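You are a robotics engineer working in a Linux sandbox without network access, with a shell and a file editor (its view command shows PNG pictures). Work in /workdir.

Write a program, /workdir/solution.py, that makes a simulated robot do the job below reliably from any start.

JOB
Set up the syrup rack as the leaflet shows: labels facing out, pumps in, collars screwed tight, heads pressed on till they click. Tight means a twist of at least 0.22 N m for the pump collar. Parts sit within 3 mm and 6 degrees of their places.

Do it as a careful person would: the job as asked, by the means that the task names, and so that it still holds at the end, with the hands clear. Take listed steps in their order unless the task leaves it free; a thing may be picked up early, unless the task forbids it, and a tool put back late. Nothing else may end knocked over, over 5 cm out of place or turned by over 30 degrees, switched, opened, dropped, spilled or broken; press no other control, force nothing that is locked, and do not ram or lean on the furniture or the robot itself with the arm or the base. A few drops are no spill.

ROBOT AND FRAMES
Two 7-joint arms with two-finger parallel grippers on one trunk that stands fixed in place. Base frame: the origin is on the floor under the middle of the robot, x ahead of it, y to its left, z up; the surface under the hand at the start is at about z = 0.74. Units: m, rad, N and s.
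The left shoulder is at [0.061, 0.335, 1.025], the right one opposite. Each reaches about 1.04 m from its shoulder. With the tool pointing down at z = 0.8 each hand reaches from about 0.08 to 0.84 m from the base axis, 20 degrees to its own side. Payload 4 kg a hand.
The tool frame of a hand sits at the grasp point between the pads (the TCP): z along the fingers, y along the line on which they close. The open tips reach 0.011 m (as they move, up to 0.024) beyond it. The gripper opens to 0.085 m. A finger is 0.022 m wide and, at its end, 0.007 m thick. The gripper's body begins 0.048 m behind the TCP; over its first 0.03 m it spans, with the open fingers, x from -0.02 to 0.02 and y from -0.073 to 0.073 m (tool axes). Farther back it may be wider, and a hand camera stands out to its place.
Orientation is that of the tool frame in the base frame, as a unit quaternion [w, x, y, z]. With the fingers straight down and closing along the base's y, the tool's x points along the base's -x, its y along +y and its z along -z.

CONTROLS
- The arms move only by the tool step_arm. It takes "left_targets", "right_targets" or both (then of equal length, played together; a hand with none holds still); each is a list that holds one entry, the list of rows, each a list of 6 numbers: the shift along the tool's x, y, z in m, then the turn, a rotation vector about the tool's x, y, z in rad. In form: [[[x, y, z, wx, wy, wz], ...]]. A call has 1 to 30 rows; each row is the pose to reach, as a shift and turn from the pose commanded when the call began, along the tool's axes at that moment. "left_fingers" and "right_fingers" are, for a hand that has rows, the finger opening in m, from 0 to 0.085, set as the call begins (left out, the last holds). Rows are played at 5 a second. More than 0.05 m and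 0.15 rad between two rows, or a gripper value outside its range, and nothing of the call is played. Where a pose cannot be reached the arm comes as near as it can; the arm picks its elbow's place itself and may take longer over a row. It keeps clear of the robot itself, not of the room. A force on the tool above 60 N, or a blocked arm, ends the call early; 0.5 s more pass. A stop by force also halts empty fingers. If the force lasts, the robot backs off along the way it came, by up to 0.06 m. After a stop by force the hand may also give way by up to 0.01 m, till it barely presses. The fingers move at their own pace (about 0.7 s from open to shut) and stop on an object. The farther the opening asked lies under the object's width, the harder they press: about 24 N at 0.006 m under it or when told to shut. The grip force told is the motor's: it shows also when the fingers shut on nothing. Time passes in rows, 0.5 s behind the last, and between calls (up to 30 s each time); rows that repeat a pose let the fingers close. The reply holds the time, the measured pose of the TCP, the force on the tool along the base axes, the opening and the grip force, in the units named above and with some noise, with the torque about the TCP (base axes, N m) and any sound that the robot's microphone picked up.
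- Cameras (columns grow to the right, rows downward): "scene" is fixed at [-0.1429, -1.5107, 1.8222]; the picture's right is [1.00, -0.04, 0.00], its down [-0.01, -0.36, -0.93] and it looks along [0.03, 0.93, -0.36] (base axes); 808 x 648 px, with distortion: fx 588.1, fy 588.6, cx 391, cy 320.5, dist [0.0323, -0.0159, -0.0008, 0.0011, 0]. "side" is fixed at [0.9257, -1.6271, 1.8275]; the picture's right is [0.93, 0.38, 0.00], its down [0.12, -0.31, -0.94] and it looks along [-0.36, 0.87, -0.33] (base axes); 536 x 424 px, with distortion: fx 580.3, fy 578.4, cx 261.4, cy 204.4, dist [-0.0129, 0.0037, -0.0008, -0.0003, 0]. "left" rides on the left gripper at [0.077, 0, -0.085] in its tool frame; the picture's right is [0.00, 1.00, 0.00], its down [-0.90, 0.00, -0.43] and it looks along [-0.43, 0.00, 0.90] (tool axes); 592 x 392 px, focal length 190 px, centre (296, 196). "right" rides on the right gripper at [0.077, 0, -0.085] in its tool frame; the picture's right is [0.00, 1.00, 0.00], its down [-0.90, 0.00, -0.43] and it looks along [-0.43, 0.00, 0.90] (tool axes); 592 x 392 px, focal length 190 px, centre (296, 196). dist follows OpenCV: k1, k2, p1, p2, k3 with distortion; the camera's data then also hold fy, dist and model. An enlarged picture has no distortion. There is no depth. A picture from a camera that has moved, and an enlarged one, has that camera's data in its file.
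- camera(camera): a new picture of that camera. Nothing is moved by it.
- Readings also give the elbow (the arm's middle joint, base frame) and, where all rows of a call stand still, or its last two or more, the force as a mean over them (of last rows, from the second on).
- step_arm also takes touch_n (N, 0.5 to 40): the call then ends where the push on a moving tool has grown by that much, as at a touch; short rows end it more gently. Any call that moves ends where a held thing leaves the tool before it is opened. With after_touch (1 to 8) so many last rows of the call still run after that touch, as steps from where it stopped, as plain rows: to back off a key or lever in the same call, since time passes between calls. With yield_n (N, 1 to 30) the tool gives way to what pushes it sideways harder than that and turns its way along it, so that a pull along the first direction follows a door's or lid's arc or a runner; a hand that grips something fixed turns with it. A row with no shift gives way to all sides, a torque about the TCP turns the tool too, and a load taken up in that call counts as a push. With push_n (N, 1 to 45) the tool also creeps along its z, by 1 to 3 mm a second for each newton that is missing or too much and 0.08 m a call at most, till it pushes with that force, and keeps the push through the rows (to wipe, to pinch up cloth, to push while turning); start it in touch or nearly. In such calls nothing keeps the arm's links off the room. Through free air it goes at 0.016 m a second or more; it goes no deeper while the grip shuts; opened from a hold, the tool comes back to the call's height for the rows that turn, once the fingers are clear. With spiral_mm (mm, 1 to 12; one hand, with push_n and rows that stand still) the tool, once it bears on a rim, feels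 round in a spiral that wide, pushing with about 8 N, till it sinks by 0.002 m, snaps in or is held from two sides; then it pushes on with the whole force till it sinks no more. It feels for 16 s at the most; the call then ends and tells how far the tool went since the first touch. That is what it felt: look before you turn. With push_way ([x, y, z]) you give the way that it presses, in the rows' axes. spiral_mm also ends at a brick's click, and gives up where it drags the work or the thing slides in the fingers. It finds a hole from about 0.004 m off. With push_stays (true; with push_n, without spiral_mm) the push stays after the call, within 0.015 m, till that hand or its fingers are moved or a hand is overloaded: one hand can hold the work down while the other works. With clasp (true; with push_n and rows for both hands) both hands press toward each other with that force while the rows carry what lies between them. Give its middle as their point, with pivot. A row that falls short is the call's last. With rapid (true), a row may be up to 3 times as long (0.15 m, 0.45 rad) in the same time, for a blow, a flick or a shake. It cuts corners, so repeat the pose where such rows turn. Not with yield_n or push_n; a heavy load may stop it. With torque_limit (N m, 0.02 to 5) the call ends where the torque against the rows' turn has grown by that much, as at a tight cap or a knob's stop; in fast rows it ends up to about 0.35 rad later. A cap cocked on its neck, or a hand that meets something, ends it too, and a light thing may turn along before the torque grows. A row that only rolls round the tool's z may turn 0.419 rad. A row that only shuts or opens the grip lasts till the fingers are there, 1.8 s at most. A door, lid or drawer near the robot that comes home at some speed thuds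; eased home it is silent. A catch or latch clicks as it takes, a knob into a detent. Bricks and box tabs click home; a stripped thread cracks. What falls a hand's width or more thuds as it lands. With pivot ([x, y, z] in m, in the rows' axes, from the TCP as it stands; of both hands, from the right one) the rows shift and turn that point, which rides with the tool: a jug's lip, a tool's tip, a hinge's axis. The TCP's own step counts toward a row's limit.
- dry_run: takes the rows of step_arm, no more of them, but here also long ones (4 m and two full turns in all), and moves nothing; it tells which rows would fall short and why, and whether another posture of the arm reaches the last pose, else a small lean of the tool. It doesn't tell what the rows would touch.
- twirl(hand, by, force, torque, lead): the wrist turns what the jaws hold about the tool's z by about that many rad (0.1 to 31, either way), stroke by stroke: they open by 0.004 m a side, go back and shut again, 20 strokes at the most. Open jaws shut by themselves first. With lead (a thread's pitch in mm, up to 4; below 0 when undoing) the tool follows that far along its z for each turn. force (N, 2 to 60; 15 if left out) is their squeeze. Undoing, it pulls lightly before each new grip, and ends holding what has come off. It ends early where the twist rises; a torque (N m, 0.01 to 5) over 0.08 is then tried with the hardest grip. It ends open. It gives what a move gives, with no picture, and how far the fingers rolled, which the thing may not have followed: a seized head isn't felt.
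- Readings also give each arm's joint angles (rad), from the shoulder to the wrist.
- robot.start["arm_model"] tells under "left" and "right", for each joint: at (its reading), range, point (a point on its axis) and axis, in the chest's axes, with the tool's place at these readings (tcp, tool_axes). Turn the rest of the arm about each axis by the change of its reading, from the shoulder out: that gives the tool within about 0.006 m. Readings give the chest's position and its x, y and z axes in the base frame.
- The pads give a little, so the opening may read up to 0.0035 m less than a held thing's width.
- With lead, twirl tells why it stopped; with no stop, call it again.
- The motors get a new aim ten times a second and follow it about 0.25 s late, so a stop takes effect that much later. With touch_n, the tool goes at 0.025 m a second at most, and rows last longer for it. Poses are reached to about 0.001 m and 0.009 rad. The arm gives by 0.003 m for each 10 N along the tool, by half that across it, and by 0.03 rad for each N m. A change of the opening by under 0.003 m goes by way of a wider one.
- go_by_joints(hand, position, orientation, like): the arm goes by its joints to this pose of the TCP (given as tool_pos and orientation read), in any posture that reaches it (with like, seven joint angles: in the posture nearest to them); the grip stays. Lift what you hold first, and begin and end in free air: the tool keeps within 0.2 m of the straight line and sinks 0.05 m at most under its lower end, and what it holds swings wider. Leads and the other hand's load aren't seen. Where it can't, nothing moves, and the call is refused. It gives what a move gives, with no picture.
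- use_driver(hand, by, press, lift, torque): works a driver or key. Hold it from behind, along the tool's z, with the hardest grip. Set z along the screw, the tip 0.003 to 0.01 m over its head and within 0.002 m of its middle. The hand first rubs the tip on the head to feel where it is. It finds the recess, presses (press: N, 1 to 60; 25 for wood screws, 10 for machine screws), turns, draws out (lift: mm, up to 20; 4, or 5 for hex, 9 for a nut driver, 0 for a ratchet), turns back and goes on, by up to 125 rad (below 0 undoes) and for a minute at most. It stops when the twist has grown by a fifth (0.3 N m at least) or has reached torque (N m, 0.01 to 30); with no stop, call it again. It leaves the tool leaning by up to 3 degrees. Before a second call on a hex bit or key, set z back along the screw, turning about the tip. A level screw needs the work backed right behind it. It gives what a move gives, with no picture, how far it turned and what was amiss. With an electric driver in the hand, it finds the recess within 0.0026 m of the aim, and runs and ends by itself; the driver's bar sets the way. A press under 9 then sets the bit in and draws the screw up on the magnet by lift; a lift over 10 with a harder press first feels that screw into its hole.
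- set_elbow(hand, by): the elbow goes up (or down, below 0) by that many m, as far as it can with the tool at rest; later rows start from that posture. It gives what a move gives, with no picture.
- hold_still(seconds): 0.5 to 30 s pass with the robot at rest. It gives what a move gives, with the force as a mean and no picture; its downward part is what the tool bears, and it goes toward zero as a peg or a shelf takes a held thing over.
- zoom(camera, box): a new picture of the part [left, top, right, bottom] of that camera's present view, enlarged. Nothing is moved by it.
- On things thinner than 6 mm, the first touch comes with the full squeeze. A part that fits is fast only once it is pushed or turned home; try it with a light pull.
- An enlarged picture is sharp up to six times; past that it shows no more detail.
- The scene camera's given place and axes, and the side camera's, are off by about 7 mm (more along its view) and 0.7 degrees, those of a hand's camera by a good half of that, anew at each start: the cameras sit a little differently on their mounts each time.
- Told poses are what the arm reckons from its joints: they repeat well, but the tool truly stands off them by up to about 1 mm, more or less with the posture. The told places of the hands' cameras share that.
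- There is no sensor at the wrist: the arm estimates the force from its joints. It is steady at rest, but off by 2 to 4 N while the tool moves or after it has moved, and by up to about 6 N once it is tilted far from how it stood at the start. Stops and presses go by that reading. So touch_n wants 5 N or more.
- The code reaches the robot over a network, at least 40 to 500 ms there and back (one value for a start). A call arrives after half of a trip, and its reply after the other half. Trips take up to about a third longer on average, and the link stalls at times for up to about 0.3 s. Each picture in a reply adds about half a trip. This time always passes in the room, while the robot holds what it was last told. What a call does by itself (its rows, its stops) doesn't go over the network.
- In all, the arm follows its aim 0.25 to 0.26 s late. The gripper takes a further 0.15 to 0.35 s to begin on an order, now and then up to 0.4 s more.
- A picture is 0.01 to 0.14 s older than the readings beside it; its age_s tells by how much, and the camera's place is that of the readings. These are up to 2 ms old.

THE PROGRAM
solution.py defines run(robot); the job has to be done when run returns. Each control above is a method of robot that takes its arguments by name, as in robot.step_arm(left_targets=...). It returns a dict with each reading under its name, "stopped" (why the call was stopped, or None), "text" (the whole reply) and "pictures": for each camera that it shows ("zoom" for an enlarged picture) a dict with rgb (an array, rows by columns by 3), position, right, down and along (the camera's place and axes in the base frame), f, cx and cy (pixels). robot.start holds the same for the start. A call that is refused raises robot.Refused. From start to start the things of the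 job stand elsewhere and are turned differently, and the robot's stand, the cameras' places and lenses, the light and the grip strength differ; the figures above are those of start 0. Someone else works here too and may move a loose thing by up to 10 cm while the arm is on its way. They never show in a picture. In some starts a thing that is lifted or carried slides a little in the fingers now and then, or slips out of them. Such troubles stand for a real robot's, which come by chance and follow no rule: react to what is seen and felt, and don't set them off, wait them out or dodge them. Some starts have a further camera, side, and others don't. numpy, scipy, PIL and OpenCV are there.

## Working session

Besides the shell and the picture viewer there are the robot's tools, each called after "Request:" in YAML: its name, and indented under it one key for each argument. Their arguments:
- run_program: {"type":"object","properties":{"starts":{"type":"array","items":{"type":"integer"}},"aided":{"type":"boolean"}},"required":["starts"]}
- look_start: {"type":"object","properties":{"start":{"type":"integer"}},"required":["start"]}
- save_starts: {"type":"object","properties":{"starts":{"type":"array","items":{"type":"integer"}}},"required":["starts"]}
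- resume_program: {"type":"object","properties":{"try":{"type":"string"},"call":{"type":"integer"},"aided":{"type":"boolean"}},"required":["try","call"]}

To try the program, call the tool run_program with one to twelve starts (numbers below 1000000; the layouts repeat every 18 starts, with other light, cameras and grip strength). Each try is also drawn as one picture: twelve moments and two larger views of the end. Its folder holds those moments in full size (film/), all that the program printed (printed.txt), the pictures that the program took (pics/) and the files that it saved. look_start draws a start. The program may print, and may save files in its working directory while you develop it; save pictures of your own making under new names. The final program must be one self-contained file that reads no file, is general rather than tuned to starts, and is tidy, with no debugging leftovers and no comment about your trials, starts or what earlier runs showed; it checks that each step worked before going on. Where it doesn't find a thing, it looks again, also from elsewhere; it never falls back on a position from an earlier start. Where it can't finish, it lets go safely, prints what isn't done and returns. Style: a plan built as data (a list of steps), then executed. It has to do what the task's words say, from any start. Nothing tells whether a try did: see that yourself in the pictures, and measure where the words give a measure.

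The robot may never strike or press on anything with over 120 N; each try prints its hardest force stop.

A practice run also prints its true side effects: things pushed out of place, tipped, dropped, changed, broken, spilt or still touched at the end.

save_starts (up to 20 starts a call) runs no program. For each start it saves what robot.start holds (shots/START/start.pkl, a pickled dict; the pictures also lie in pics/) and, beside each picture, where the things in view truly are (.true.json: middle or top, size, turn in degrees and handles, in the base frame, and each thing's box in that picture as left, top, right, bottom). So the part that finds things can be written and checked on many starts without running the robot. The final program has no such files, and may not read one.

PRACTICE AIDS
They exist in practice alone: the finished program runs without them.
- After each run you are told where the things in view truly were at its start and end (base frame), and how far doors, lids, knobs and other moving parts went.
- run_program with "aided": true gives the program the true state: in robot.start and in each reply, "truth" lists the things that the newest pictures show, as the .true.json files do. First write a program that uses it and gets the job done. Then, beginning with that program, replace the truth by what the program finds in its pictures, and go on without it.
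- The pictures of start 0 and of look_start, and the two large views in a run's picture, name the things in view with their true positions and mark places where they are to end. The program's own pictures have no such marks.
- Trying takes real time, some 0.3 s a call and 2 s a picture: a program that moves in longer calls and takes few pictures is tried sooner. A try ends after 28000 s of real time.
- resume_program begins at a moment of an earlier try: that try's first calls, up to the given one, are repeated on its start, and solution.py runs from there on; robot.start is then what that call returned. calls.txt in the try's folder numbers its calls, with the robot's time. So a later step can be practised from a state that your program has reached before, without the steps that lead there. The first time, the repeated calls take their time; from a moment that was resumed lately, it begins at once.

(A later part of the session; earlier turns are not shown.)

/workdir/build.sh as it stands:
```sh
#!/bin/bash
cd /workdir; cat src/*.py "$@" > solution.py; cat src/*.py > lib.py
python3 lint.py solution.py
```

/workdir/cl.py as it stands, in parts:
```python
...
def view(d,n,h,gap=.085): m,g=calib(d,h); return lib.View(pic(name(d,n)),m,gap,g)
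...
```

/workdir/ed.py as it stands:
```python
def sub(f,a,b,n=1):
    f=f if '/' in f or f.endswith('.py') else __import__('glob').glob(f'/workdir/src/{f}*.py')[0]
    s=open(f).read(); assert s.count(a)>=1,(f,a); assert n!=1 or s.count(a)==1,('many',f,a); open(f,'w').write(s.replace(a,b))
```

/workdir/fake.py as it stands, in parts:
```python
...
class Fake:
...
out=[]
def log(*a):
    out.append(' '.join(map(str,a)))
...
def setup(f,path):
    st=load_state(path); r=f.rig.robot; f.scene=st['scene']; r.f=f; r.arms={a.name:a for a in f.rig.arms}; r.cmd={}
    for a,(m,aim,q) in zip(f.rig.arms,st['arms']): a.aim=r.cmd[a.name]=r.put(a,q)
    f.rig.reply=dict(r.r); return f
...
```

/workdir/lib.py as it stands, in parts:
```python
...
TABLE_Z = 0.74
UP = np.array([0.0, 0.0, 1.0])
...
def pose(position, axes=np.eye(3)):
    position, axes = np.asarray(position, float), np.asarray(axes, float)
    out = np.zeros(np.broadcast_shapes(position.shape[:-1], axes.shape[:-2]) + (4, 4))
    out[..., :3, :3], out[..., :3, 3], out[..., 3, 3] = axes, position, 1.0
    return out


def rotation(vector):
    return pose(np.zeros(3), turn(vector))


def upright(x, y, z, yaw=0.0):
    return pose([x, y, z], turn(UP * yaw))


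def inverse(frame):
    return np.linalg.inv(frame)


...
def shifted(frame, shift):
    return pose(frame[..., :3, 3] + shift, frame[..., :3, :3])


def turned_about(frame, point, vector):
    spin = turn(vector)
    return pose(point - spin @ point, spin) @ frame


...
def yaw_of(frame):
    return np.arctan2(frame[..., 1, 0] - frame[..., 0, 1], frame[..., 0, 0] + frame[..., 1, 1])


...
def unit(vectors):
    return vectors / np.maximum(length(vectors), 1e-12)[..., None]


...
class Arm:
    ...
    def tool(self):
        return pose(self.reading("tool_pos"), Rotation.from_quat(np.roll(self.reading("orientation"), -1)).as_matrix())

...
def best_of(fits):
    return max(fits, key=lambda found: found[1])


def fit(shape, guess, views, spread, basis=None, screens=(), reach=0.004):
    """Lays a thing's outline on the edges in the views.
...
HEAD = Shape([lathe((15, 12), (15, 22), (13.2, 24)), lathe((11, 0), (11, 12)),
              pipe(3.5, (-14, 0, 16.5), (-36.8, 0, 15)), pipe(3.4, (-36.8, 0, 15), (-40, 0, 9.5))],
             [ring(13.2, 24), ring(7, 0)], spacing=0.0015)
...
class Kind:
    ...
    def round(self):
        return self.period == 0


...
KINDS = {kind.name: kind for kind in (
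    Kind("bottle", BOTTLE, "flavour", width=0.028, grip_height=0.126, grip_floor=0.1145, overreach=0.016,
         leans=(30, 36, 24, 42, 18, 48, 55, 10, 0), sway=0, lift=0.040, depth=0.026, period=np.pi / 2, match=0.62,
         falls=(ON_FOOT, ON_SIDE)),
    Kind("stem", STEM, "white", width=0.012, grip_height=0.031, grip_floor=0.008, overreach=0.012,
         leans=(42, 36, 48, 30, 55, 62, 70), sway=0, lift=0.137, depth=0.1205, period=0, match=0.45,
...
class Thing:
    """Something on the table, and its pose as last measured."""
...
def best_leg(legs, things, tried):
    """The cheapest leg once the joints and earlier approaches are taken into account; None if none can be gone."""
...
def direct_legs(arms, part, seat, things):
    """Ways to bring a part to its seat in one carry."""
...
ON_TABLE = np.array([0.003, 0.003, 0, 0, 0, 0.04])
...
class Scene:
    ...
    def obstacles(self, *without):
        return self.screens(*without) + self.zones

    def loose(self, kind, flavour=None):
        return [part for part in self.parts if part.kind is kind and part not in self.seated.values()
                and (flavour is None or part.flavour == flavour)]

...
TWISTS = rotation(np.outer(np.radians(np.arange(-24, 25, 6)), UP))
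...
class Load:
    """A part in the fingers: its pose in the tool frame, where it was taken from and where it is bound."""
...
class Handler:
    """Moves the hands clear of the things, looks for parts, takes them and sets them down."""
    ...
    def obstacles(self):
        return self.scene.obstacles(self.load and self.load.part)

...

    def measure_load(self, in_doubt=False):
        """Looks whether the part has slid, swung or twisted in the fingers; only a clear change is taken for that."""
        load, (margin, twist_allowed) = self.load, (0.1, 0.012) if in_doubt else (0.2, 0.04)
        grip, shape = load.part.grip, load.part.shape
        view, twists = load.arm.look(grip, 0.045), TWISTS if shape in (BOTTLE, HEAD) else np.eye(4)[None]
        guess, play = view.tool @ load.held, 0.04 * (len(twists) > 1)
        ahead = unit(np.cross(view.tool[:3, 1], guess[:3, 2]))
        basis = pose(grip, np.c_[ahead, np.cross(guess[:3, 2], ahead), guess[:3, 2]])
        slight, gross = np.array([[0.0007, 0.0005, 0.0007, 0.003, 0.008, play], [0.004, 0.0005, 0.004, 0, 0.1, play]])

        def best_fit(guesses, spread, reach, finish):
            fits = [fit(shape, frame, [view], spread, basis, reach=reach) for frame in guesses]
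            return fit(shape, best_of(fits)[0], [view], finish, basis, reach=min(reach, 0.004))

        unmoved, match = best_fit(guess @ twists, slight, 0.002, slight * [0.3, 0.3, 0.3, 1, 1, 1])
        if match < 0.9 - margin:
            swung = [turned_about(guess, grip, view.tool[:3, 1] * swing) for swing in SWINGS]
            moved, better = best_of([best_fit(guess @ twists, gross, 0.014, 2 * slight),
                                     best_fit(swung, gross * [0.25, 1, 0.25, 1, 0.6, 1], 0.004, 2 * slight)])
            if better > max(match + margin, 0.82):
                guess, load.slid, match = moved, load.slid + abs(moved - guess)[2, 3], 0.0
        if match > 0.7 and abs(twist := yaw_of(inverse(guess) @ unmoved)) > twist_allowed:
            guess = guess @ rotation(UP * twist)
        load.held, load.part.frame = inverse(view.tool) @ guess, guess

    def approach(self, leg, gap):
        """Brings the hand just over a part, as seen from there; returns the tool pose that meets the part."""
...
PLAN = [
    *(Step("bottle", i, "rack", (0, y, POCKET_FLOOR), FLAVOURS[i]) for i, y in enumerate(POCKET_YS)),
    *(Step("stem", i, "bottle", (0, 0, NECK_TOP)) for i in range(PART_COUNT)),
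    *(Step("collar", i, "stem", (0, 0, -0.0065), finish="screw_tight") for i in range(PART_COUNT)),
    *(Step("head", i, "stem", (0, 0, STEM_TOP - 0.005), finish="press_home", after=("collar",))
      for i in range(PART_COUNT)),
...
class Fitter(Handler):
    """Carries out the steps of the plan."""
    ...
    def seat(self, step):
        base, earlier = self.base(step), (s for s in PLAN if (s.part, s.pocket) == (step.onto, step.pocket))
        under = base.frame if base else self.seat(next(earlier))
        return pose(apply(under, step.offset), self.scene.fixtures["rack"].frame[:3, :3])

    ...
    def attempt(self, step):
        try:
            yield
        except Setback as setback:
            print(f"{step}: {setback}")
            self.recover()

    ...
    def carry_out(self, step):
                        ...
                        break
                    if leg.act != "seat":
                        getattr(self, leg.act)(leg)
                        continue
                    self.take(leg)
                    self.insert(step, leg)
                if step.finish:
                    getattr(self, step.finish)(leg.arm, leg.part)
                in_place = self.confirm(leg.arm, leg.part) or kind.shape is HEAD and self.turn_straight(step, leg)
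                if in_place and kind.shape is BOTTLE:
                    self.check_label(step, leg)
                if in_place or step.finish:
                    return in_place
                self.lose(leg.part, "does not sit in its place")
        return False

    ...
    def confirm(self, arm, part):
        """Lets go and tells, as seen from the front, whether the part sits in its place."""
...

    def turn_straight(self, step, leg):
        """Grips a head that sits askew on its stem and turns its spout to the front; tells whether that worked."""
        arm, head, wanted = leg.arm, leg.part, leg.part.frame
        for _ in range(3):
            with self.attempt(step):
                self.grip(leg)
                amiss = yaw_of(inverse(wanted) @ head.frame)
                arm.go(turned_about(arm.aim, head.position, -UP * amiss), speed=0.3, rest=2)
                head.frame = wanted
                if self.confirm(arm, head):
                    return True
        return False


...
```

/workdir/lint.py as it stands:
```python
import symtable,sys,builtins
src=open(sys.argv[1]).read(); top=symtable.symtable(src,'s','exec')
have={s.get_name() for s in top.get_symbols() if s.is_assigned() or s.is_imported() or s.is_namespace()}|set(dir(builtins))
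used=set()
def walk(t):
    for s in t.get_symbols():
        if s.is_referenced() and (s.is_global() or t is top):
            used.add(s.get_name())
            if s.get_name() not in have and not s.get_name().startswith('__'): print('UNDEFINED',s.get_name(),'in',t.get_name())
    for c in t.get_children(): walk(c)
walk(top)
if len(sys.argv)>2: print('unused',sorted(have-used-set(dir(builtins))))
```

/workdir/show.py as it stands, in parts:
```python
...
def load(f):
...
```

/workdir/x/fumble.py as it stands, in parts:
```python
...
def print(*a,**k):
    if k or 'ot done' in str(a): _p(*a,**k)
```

```bash
cd /workdir && grep -n "^def route" -A48 solution.py; grep -n "^def rehearse" -A32 solution.py; grep -n "^def next_leg" -A24 solution.py; grep -n "^def best_leg" -A32 solution.py
```

```text
1133:def route(arm, start, goal, balls_at_start, balls, things):
1134-    """Stops of the lowest way from start to goal that keeps clear of the things; None if there is none."""
1135-    ends = np.array([clearance(start, np.r_[balls_at_start, balls], things), clearance(goal, balls, things)])
1136-    low = min(start[2, 3], goal[2, 3])
1137-    for height in np.r_[low, np.arange(low + 0.03, TABLE_Z + 0.42, 0.03)] if ends[1] > -0.002 else []:
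1138-        lifted = [within_reach(arm, shifted(end, UP * (height - end[2, 3]))) for end in (start, goal)
1139-                  if height > end[2, 3] + 0.005]
1140-        way = arm.path([start, *lifted, goal], 0.4)
1141-        away = np.stack([length(way[:, :3, 3] - end[:3, 3]) for end in (start, goal)], 1)
1142-        needed = np.minimum((ends - 0.003 + 0.15 * np.clip(away - 0.06, 0, None)).min(1), 0.018)
1143-        rising = np.any([length(way[:, :2, 3] - end[:2, 3]) < 0.002 for end in (start, goal)], 0)
1144-        needed[rising] = np.minimum(needed[rising], min(0.005, ends.min() - 0.001))
1145-        if (clearance(way, balls, things) >= needed).all() and (
1146-                clearance(way[:12], balls_at_start, things) >= needed[:12]).all():
1147-            return [*lifted, goal]
1148-    return None
1149-
1150-
1151-def rehearse(arm, ways, things, joints=None):
1152-    """Cost of each way (a list of stops) as the arm would go it; infinite where it would stick or brush a thing."""
1153-    paths = [arm.path(way) for way in ways]
1154-    count = max(map(len, paths))
1155-    padded = np.stack([np.concatenate([path, np.repeat(path[-1:], count - len(path), 0)]) for path in paths])
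1156-    track, kept = arm.follow(arm.joints if joints is None else joints, padded)
1157-    places = arm.chain(track[:, ::2].reshape(-1, 7))[1]
1158-    links = pose(np.stack([places[:, 3], (places[:, 3] + places[:, 4]) / 2, places[:, 4]], 1))
1159-    room = clearance(links, np.array([[0, 0, 0, 0.052]]), things).reshape(len(ways), -1).min(1)
1160-    swing = abs(np.diff(track, axis=1, prepend=track[:, :1])).max(2)
1161-    cost = 0.02 * np.array([len(path) for path in paths]) + np.clip(swing - 0.22, 0, None).sum(1)
1162-    return np.where(kept & (room > 0.01), cost + posture_cost(track[:, -1]), np.inf)
1163-
1164-
1165-def vantages(arm, point, things):
1166-    """Free tool poses from which the arm's camera sees a point from aside, and what each costs."""
1167-    bearing = np.arctan2(*(point - arm.shoulder)[1::-1])
1168-    side, away, heading, lean = (grid.ravel() for grid in np.meshgrid(
1169-        np.radians(np.arange(0, 360, 20)), [0.12, 0.17, 0.23], bearing + np.radians([-50, -25, 0, 25, 50]),
1170-        np.radians([5, 25, 45, 60])))
1171-    axes = leaning(heading, lean)
1172-    eyes = np.c_[point[0] + away * np.cos(side), point[1] + away * np.sin(side), np.full(len(side), TABLE_Z + 0.31)]
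1173-    tools = pose(eyes - axes @ CAMERA[:3, 3], axes)
1174-    x, y, z = apply(inverse(tools @ CAMERA), point).T
1175-    cost = strain(arm, tools) + 3 * length(tools[:, :3, 3] - arm.aim[:3, 3]) + length(axes[:, :, 0] - arm.aim[:3, 0])
1176-    usable = (abs(x) < 1.1 * z) & (y > -0.7 * z) & (y < 0.05 * z) & np.isfinite(cost)
1177-    usable[usable] = clearance(tools[usable], gripper_balls(OPEN), things) > 0.018
1178-    return tools[usable], cost[usable]
1179-
1180-
1181-# ---------------------------------------------------------------------------- choosing grasps
1151:def rehearse(arm, ways, things, joints=None):
1152-    """Cost of each way (a list of stops) as the arm would go it; infinite where it would stick or brush a thing."""
1153-    paths = [arm.path(way) for way in ways]
1154-    count = max(map(len, paths))
1155-    padded = np.stack([np.concatenate([path, np.repeat(path[-1:], count - len(path), 0)]) for path in paths])
1156-    track, kept = arm.follow(arm.joints if joints is None else joints, padded)
1157-    places = arm.chain(track[:, ::2].reshape(-1, 7))[1]
1158-    links = pose(np.stack([places[:, 3], (places[:, 3] + places[:, 4]) / 2, places[:, 4]], 1))
1159-    room = clearance(links, np.array([[0, 0, 0, 0.052]]), things).reshape(len(ways), -1).min(1)
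1160-    swing = abs(np.diff(track, axis=1, prepend=track[:, :1])).max(2)
1161-    cost = 0.02 * np.array([len(path) for path in paths]) + np.clip(swing - 0.22, 0, None).sum(1)
1162-    return np.where(kept & (room > 0.01), cost + posture_cost(track[:, -1]), np.inf)
1163-
1164-
1165-def vantages(arm, point, things):
1166-    """Free tool poses from which the arm's camera sees a point from aside, and what each costs."""
1167-    bearing = np.arctan2(*(point - arm.shoulder)[1::-1])
1168-    side, away, heading, lean = (grid.ravel() for grid in np.meshgrid(
1169-        np.radians(np.arange(0, 360, 20)), [0.12, 0.17, 0.23], bearing + np.radians([-50, -25, 0, 25, 50]),
1170-        np.radians([5, 25, 45, 60])))
1171-    axes = leaning(heading, lean)
1172-    eyes = np.c_[point[0] + away * np.cos(side), point[1] + away * np.sin(side), np.full(len(side), TABLE_Z + 0.31)]
1173-    tools = pose(eyes - axes @ CAMERA[:3, 3], axes)
1174-    x, y, z = apply(inverse(tools @ CAMERA), point).T
1175-    cost = strain(arm, tools) + 3 * length(tools[:, :3, 3] - arm.aim[:3, 3]) + length(axes[:, :, 0] - arm.aim[:3, 0])
1176-    usable = (abs(x) < 1.1 * z) & (y > -0.7 * z) & (y < 0.05 * z) & np.isfinite(cost)
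1177-    usable[usable] = clearance(tools[usable], gripper_balls(OPEN), things) > 0.018
1178-    return tools[usable], cost[usable]
1179-
1180-
1181-# ---------------------------------------------------------------------------- choosing grasps
1182-
1183-HEADINGS = np.radians(np.arange(-180, 180, 10))
1404:def next_leg(arms, part, seat, scene, direct):
1405-    """The best next move of a part, from ever more roundabout ways; None if there is none."""
1406-    things, fallen = scene.obstacles(part), part.posture != STANDING
1407-    spots = cache(lambda: scene.bare_spots(part))
1408-    ways = [(direct and (not fallen or part.shape in (STEM, TAG)), lambda: direct_legs(arms, part, seat, things)),
1409-            (fallen and part.shape is BOTTLE, lambda: raising_legs(arms, part, things)),
1410-            (part.shape not in ((STEM, BOTTLE) if fallen else (STEM,)),
1411-             lambda: staging_legs(arms, part, seat, spots(), things)),
1412-            (not fallen and part.shape is not STEM, lambda: staging_legs(arms, part, seat, spots(), things, True)),
1413-            (fallen, lambda: turning_legs(arms, part, seat, spots(), things)),
1414-            (fallen or part.shape in (COLLAR, HEAD), lambda: dragging_legs(arms, part, things))]
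1415-    best = None
1416-    for legs in (legs for suits, legs in ways if suits):
1417-        found = best_leg(list(legs()), things, scene.tried)
1418-        best = min(filter(None, [best, found]), key=lambda leg: leg.cost, default=None)
1419-        if best and best.cost < (9 if best.act == "seat" else 30):
1420-            break
1421-    return best
1422-
1423-
1424-# ---------------------------------------------------------------------------- the table
1425-
1426-FIXTURES = {"rack": (RACK, 0.6), "stand": (STAND, 0.33), "holder": (HOLDER, 0.4)}
1427-ON_TABLE = np.array([0.003, 0.003, 0, 0, 0, 0.04])
1428-FREE_STANDING, PART_COUNT = ("bottle", "collar", "head"), 4
1277:def best_leg(legs, things, tried):
1278-    """The cheapest leg once the joints and earlier approaches are taken into account; None if none can be gone."""
1279-    for arm in {leg.arm for leg in legs}:
1280-        own, ways = [leg for leg in legs if leg.arm is arm], []
1281-        for leg in own:
1282-            take, put = leg.part.frame @ leg.hold, leg.target @ (leg.hold if leg.last_hold is None else leg.last_hold)
1283-            height = max(take[2, 3], put[2, 3]) + max(leg.part.kind.lift, 0.06)
1284-            over_take, over_put = (within_reach(arm, shifted(end, UP * (height - end[2, 3]))) for end in (take, put))
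1285-            ways.append([arm.aim, over_take, take, over_take, over_put, put])
1286-            repeats = sum(length((take - tool)[:3, 3]) < 0.015 and abs(take - tool).max() < 0.3 for tool in tried)
1287-            leg.cost += (1 + 0.2 * leg.cost) * repeats ** 2
1288-        for leg, cost in zip(own, rehearse(arm, ways, things)):
1289-            leg.cost += cost
1290-    return min((leg for leg in legs if np.isfinite(leg.cost)), key=lambda leg: leg.cost, default=None)
1291-
1292-
1293-def cheapest(costs, count=16):
1294-    """Indices of a spread of the lowest finite costs."""
1295-    order = np.argsort(costs, axis=None)[:np.isfinite(costs).sum()]
1296-    ranks = np.unique(np.geomspace(1, np.clip(len(order), 1, 150), count).round().astype(int)) - 1
1297-    return list(zip(*np.unravel_index(order[ranks[:len(order)]], costs.shape)))
1298-
1299-
1300-def direct_legs(arms, part, seat, things):
1301-    """Ways to bring a part to its seat in one carry."""
1302-    kind, turns = part.kind, HEADINGS[None] - HEADINGS[:, None]
1303-    holds, base = grasps(kind, part.posture)
1304-    alike = kind.round | (turns == 0) | (kind.shape is TAG) & (abs(np.sin(turns)) < 0.01)
1305-    turning = np.where(alike, (0.3 if kind.round else 1.5) * abs(turns), np.inf)
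1306-    for arm in arms:
1307-        costs = (holding_costs(arm, kind, part.way_out[:, None, None], holds, base, things).max(0)[:, :, None]
1308-                 + seating_costs(arm, kind, seat, holds, things)[:, None] + turning)
1309-        for style, take, put in cheapest(costs):
```

```bash
cd /workdir && python3 cl.py 033_start221 3 0.75 575 577 582 585 586 596 598 600 602
```

```text
(no output)
```

View /workdir/v/a.png

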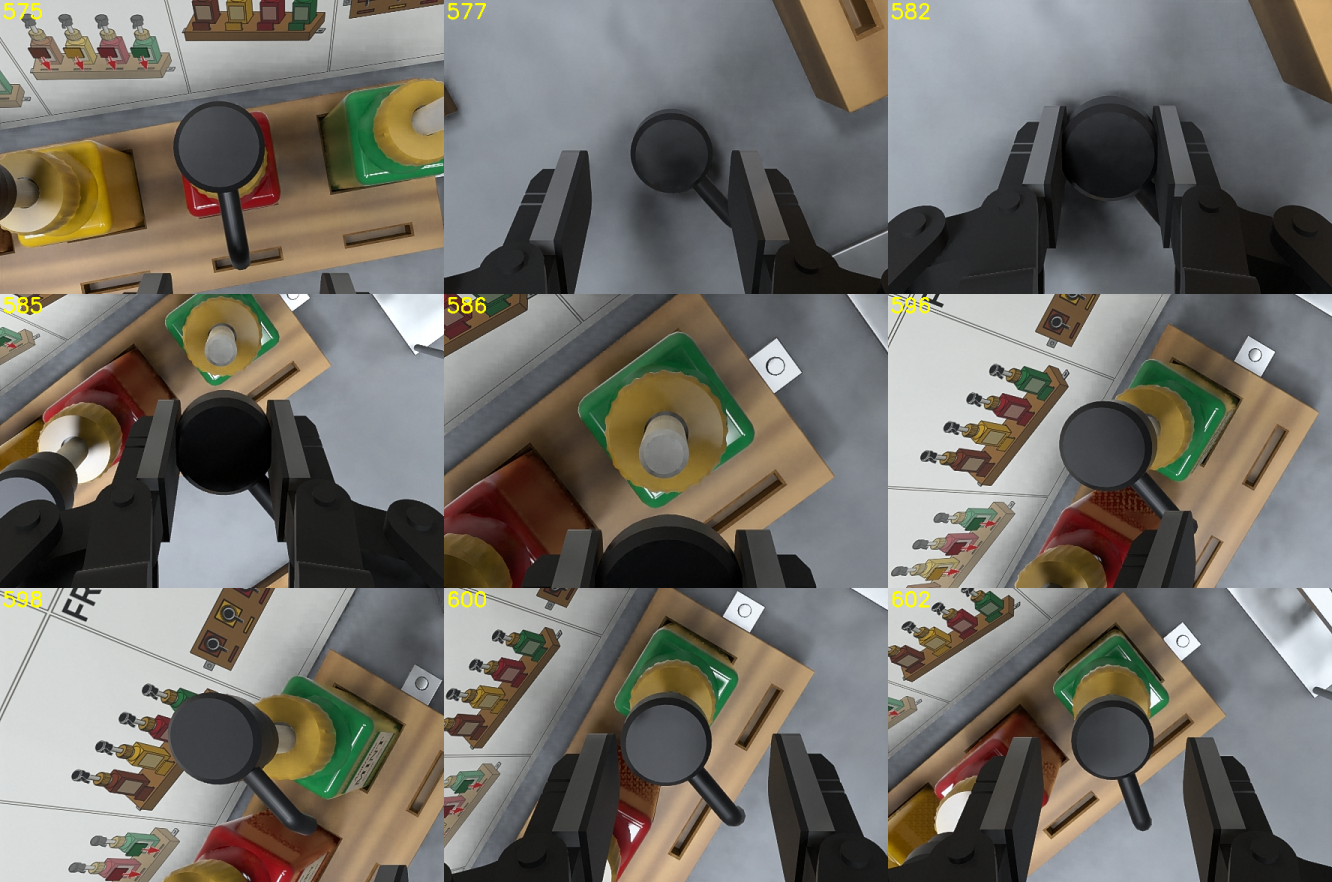

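```bash
cd /workdir && for d in runs/033_start*; do echo $d $(stat -c %y $d/solution.py $d/pics/000_left.png $d/calls.txt | cut -c12-19); done; grep -n "^def grasps" -A22 solution.py; grep -n '"head"' solution.py | head -3; cat > t221.py <<'E'
from lib import *
import cl
d='033_start221'
def load_fit(d,h,n_grip,n_load,gap,yaw0):
    v=cl.view(d,n_grip,h,gap); K=KINDS['head']
    p=v.tool[:3,3]
    fr,m=best_of([fit(HEAD,upright(p[0],p[1],TABLE_Z,y),[cl.view(d,n_grip-5,h,.05)],ON_TABLE,reach=.008) for y in np.radians(np.arange(0,360,12))])
    print('table',fr[:3,3].round(4),np.degrees(yaw_of(fr)).round(1),round(m,2))
    fr,m=fit(HEAD,fr,[v],ON_TABLE*[.4,.4,0,0,0,.8],reach=.003); print('gripped',np.degrees(yaw_of(fr)).round(1),round(m,2))
    held=inverse(v.tool)@fr; view=cl.view(d,n_load,h,gap); guess=view.tool@held; grip=Thing(HEAD,guess,K).grip
    ahead = unit(np.cross(view.tool[:3, 1], guess[:3, 2])); basis = pose(grip, np.c_[ahead, np.cross(guess[:3, 2], ahead), guess[:3, 2]])
    slight=np.array([0.0007, 0.0005, 0.0007, 0.003, 0.008, .04])
    print([(round(np.degrees(yaw_of(inverse(guess)@f))),round(float(m),3)) for f,m in (fit(HEAD,g,[view],slight,basis,reach=.002) for g in guess@TWISTS)])
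w=KINDS['head'].width-.001
load_fit(d,'right',582,585,w,0); load_fit(d,'right',539,542,w,0); load_fit(d,'left',516,519,w,0)
E
timeout 100 python3 t221.py
```

```text
runs/033_start205 11:56:48 00:00:00 00:00:00
runs/033_start216 11:56:49 00:00:00 00:00:00
runs/033_start217 11:57:35 00:00:00 00:00:00
runs/033_start218 11:57:28 00:00:00 00:00:00
runs/033_start219 11:56:49 00:00:00 00:00:00
runs/033_start220 11:57:34 00:00:00 00:00:00
runs/033_start221 11:56:43 00:00:00 00:00:00
runs/033_start222 11:55:51 00:00:00 00:00:00
runs/033_start223 11:55:54 00:00:00 00:00:00
runs/033_start224 11:57:33 00:00:00 00:00:00
runs/033_start225 11:55:53 00:00:00 00:00:00
runs/033_start226 11:55:53 00:00:00 00:00:00
1203:def grasps(kind, posture=STANDING, cramped=False):
1204-    """The ways to hold a kind of part, a row of headings for each style, and what each costs."""
1205-    if posture != STANDING:
1206-        styles = [(sign * lean, 0, reach) for reach in sorted({kind.overreach, min(kind.overreach, 0.0055)})[::-1]
1207-                  for sign in (1, -1) for lean in FALLEN_LEANS[posture]]
1208-    elif cramped:
1209-        styles = [(lean, sway, kind.overreach + PAD) for lean in (30, *range(-24, 62, 4))
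1210-                  for sway in np.unique(kind.sway * np.array([-1, -0.8, -0.5, 0, 0.5, 0.8, 1]))]
1211-    else:
1212-        styles = [(lean, 0, kind.overreach + PAD) for lean in kind.leans]
1213-    lean, sway, reach = np.array(styles).T[..., None]
1214-    holds = grasp(kind, HEADINGS, np.radians(lean), np.radians(sway), reach)
1215-    cost = ((abs(lean) - lean[0]) / 14) ** 2 + (sway / 14) ** 2 + 3.0 * (reach < kind.overreach) + 0 * HEADINGS
1216-    if kind.shape is TAG or kind is BOTTLE_BY_BODY:
1217-        cost[:, abs(np.sin(HEADINGS)) > 0.01] = np.inf
1218-    if kind.shape is HEAD:
1219-        spout = Thing(Shape(HEAD.solids[2:]), upright(0, 0, 2 * TABLE_Z))
1220-        room = clearance(spout.frame @ holds, gripper_balls(kind.width), [spout], 0.008)
1221-        cost += np.where(room > np.where(sway == 0, 0.0015, 0.006), 1.5 * (1 - room / 0.008) ** 2, np.inf)
1222-    return holds, cost * (0.3 if cramped else 1)
1223-
1224-
1225-def access(arm, tools, gap, things, rise):
728:    Kind("head", HEAD, "black", width=0.030, grip_height=0.017, grip_floor=0.003, overreach=0.012,
1428:FREE_STANDING, PART_COUNT = ("bottle", "collar", "head"), 4
2025:    *(Step("head", i, "stem", (0, 0, STEM_TOP - 0.005), finish="press_home", after=("collar",))
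table [ 0.5712 -0.1198  0.74  ] 104.4 0.83
gripped 101.6 0.94
[(-22, 0.63), (-15, 0.68), (-13, 0.691), (-4, 0.801), (0, 0.898), (5, 0.895), (12, 0.892), (17, 0.883), (24, 0.894)]
table [ 0.3823 -0.1851  0.74  ] 83.2 0.95
gripped 82.7 0.93
[(-24, 0.869), (-18, 0.82), (-13, 0.756), (-4, 0.807), (0, 0.967), (4, 0.783), (11, 0.749), (16, 0.717), (22, 0.698)]
table [0.5632 0.0101 0.74  ] -92.1 0.98
gripped -92.0 0.96
[(-22, 0.924), (-19, 0.928), (-12, 0.87), (-7, 0.83), (0, 0.962), (8, 0.776), (10, 0.768), (15, 0.725), (23, 0.687)]
```

```bash
cd /workdir && cat > t.py <<'E'
from ed import sub
import glob
f=[g for g in glob.glob('/workdir/src/*.py') if 'def measure_load' in open(g).read()][0]
sub(f,"""        def best_fit(guesses, spread, reach, finish):
            fits = [fit(shape, frame, [view], spread, basis, reach=reach) for frame in guesses]
""","""        def best_fit(guesses, spread, reach, finish):
            fits = [fit(shape, frame, [view], spread, basis, reach=reach) for frame in guesses]
            if shape is HEAD:       # any twist that hides the spout behind a finger fits fairly well
                fits = [(frame, match - 0.04 * (abs(yaw_of(inverse(guess) @ frame)) > 0.05)) for frame, match in fits]
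""")
sub('80',"""self.turn_straight(step, leg)
""","""self.turn_straight(step)
""")
sub('80',"""    def turn_straight(self, step, leg):
""","""    def turn_straight(self, step):
""")
sub('80',"""        arm, head, wanted = leg.arm, leg.part, leg.part.frame
        for _ in range(3):
            with self.attempt(step):
                self.grip(leg)
                amiss = yaw_of(inverse(wanted) @ head.frame)
                arm.go(turned_about(arm.aim, head.position, -UP * amiss), speed=0.3, rest=2)
                head.frame = wanted
                if self.confirm(arm, head):
""","""        head = self.scene.seated[step.part, step.pocket]
        wanted, things = head.frame, self.scene.obstacles(head)
        for _ in range(4):
            with self.attempt(step):
                leg = best_leg(list(direct_legs(self.rig.arms, head, wanted, things)), things, self.scene.tried)
                if leg is None:
                    break
                self.grip(leg)
                amiss = yaw_of(inverse(wanted) @ head.frame)
                leg.arm.go(turned_about(leg.arm.aim, head.position, -UP * amiss), speed=0.3, rest=2)
                head.frame = wanted
                if self.confirm(leg.arm, head):
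""")
E
python3 t.py && ./build.sh && python3 lint.py solution.py u; diff sol_033.py solution.py
cat > t221b.py <<'E'
import sys; lays=list(map(int,sys.argv[1:])); sys.argv=['x']; __name__='m'
exec(open('fake.py').read())
for lay in lays:
  for pocket,ang in ((3,-19),(3,19),(0,-19),(1,24)):
    r=Fake(); f=Fitter(r); setup(f,f'st/{lay:02d}.pkl'); sc=f.scene
    for s in PLAN[:16]:
        p=sc.loose(KINDS[s.part],s.flavour)[0]; p.frame=shifted(f.seat(s),-UP*0.005*bool(s.finish)); sc.seated[s.part,s.pocket]=p
    head=sc.seated['head',pocket]; st={'n':0}
    def rem(arm,thing,*a,**k):
        if st['n']==0: thing.frame=thing.frame@rotation(UP*np.radians(ang))
        st['n']+=1; return True
    f.remeasure=rem; sc.astray=lambda *a:[]; log=[]
    def grip(leg,gap=0.0):
        log.append((leg.arm.name,round(float(leg.cost),1),round(np.degrees(yaw_of(leg.part.frame@leg.hold)))))
        leg.arm.go(f.approach(leg,None))
    f.grip=grip
    for a in f.rig.arms: a.look=lambda *a,**k:None
    print(lay,pocket,ang,f.turn_straight(PLAN[12+pocket]),log,flush=True)
E
cat > t221c.py <<'E'
from lib import *
import cl,types
def go(d,h,n_grip,n_load,dev):
    K=KINDS['head']; gap=K.width-.001; v=cl.view(d,n_grip,h,gap); p=v.tool[:3,3]
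    fr,m=best_of([fit(HEAD,upright(p[0],p[1],TABLE_Z,y),[cl.view(d,n_grip-5,h,.05)],ON_TABLE,reach=.008) for y in np.radians([104,83,-92])])
    fr,m=fit(HEAD,fr,[v],ON_TABLE*[.4,.4,0,0,0,.8],reach=.003); view=cl.view(d,n_load,h,gap); out=[]
    for e in dev:
        held=inverse(v.tool)@fr@rotation(UP*np.radians(e)); arm=types.SimpleNamespace(look=lambda *a:view)
        H=types.SimpleNamespace(load=Load(arm,Thing(HEAD,view.tool@held,K),held,fr,fr)); Handler.measure_load(H)
        out.append((e,round(float(np.degrees(yaw_of(inverse(inverse(v.tool)@fr)@H.load.held))),1)))
    print(n_load,out)
for a in (('right',582,585),('right',539,542),('left',516,519)): go('033_start221',*a,(0,-4,4,-8,8,-16,16))
E
(timeout 50 python3 t221b.py 5 > o1.txt 2>&1 &  timeout 50 python3 t221b.py 0 > o2.txt 2>&1 & timeout 50 python3 t221c.py; wait); cat o1.txt o2.txt
```

```text
unused ['run']
1856a1857,1858
>             if shape is HEAD:       # any twist that hides the spout behind a finger fits fairly well
>                 fits = [(frame, match - 0.04 * (abs(yaw_of(inverse(guess) @ frame)) > 0.05)) for frame, match in fits]
2096c2098
<                 in_place = self.confirm(leg.arm, leg.part) or kind.shape is HEAD and self.turn_straight(step, leg)
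---
>                 in_place = self.confirm(leg.arm, leg.part) or kind.shape is HEAD and self.turn_straight(step)
2264c2266
<     def turn_straight(self, step, leg):
---
>     def turn_straight(self, step):
2266,2267c2268,2270
<         arm, head, wanted = leg.arm, leg.part, leg.part.frame
<         for _ in range(3):
---
>         head = self.scene.seated[step.part, step.pocket]
>         wanted, things = head.frame, self.scene.obstacles(head)
>         for _ in range(4):
2268a2272,2274
>                 leg = best_leg(list(direct_legs(self.rig.arms, head, wanted, things)), things, self.scene.tried)
>                 if leg is None:
>                     break
2271c2277
<                 arm.go(turned_about(arm.aim, head.position, -UP * amiss), speed=0.3, rest=2)
---
>                 leg.arm.go(turned_about(leg.arm.aim, head.position, -UP * amiss), speed=0.3, rest=2)
2273c2279
<                 if self.confirm(arm, head):
---
>                 if self.confirm(leg.arm, head):
585 [(0, 0.0), (-4, 8.0), (4, 4.0), (-8, 9.3), (8, 8.0), (-16, 8.0), (16, 22.2)]
542 [(0, -0.0), (-4, 0.1), (4, 0.1), (-8, 0.1), (8, 0.1), (-16, 0.1), (16, 0.1)]
519 [(0, 0.0), (-4, 0.2), (4, 0.2), (-8, 0.2), (8, 0.2), (-16, 0.2), (16, 0.2)]
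Traceback (most recent call last):
  File "/workdir/t221b.py", line 18, in <module>
    print(lay,pocket,ang,f.turn_straight(PLAN[12+pocket]),log,flush=True)
                         ~~~~~~~~~~~~~~~^^^^^^^^^^^^^^^^^
  File "lib.py", line 2275, in turn_straight
    self.grip(leg)
    ~~~~~~~~~^^^^^
  File "/workdir/t221b.py", line 15, in grip
    leg.arm.go(f.approach(leg,None))
               ~~~~~~~~~~^^^^^^^^^^
  File "<string>", line 39, in <lambda>
  File "<string>", line 50, in take
  File "lib.py", line 1882, in approach
    raise Setback(f"the {part.kind.name} is askew")
          ~~~~~~~^^^^^^^^^^^^^^^^^^^^^^^^^^^^^^^^^^
  File "<string>", line 39, in <lambda>
  File "<string>", line 52, in <lambda>
TypeError: 'list' object is not callable
Traceback (most recent call last):
  File "/workdir/t221b.py", line 18, in <module>
    print(lay,pocket,ang,f.turn_straight(PLAN[12+pocket]),log,flush=True)
                         ~~~~~~~~~~~~~~~^^^^^^^^^^^^^^^^^
  File "lib.py", line 2275, in turn_straight
    self.grip(leg)
    ~~~~~~~~~^^^^^
  File "/workdir/t221b.py", line 15, in grip
    leg.arm.go(f.approach(leg,None))
               ~~~~~~~~~~^^^^^^^^^^
  File "<string>", line 39, in <lambda>
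  File "<string>", line 50, in take
  File "lib.py", line 1882, in approach
    raise Setback(f"the {part.kind.name} is askew")
          ~~~~~~~^^^^^^^^^^^^^^^^^^^^^^^^^^^^^^^^^^
  File "<string>", line 39, in <lambda>
  File "<string>", line 52, in <lambda>
TypeError: 'list' object is not callable
```

```bash
cd /workdir && sed -i 's/log=\[\]/LG=[]/; s/log.append/LG.append/; s/),log,flush/),LG,flush/' t221b.py && (for l in 5 0 8; do timeout 40 python3 t221b.py $l > o$l.txt 2>&1 & done; wait); cat o5.txt o0.txt o8.txt | cut -c1-170 | grep -v "^ *$" | head -70; grep -n "sort of\|DEBUG\|open(" solution.py | head; awk 'length>120' solution.py | wc -l
```

```text
head of the mint syrup: the head is askew
5 3 -19 True [('right', 0.4, -160), ('right', 0.3, -179)]
head of the mint syrup: the head is askew
5 3 19 True [('right', 0.4, -160), ('right', 0.7, 179)]
head of the caramel syrup: the head is askew
5 0 -19 True [('left', 0.3, 170), ('left', 0.3, 151)]
head of the banana syrup: the head is askew
5 1 24 True [('left', 0.4, 160), ('left', 0.4, -176)]
head of the mint syrup: the head is askew
0 3 -19 True [('right', 0.3, -160), ('right', 0.4, -179)]
head of the mint syrup: the head is askew
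0 3 19 True [('right', 0.3, -160), ('left', 0.7, 179)]
head of the caramel syrup: the head is askew
0 0 -19 True [('left', 0.4, -180), ('left', 0.3, 161)]
head of the banana syrup: the head is askew
0 1 24 True [('left', 0.4, 170), ('left', 0.3, -166)]
head of the mint syrup: the head is askew
8 3 -19 True [('right', 0.3, -180), ('right', 0.3, 161)]
head of the mint syrup: the head is askew
8 3 19 True [('right', 0.3, -180), ('right', 0.3, -161)]
head of the caramel syrup: the head is askew
8 0 -19 True [('left', 0.4, 160), ('right', 0.7, -179)]
head of the banana syrup: the head is askew
8 1 24 True [('right', 0.4, -160), ('right', 0.4, -136)]
1461:        """Kind and flavour of each sort of part that is not all accounted for."""
0
```

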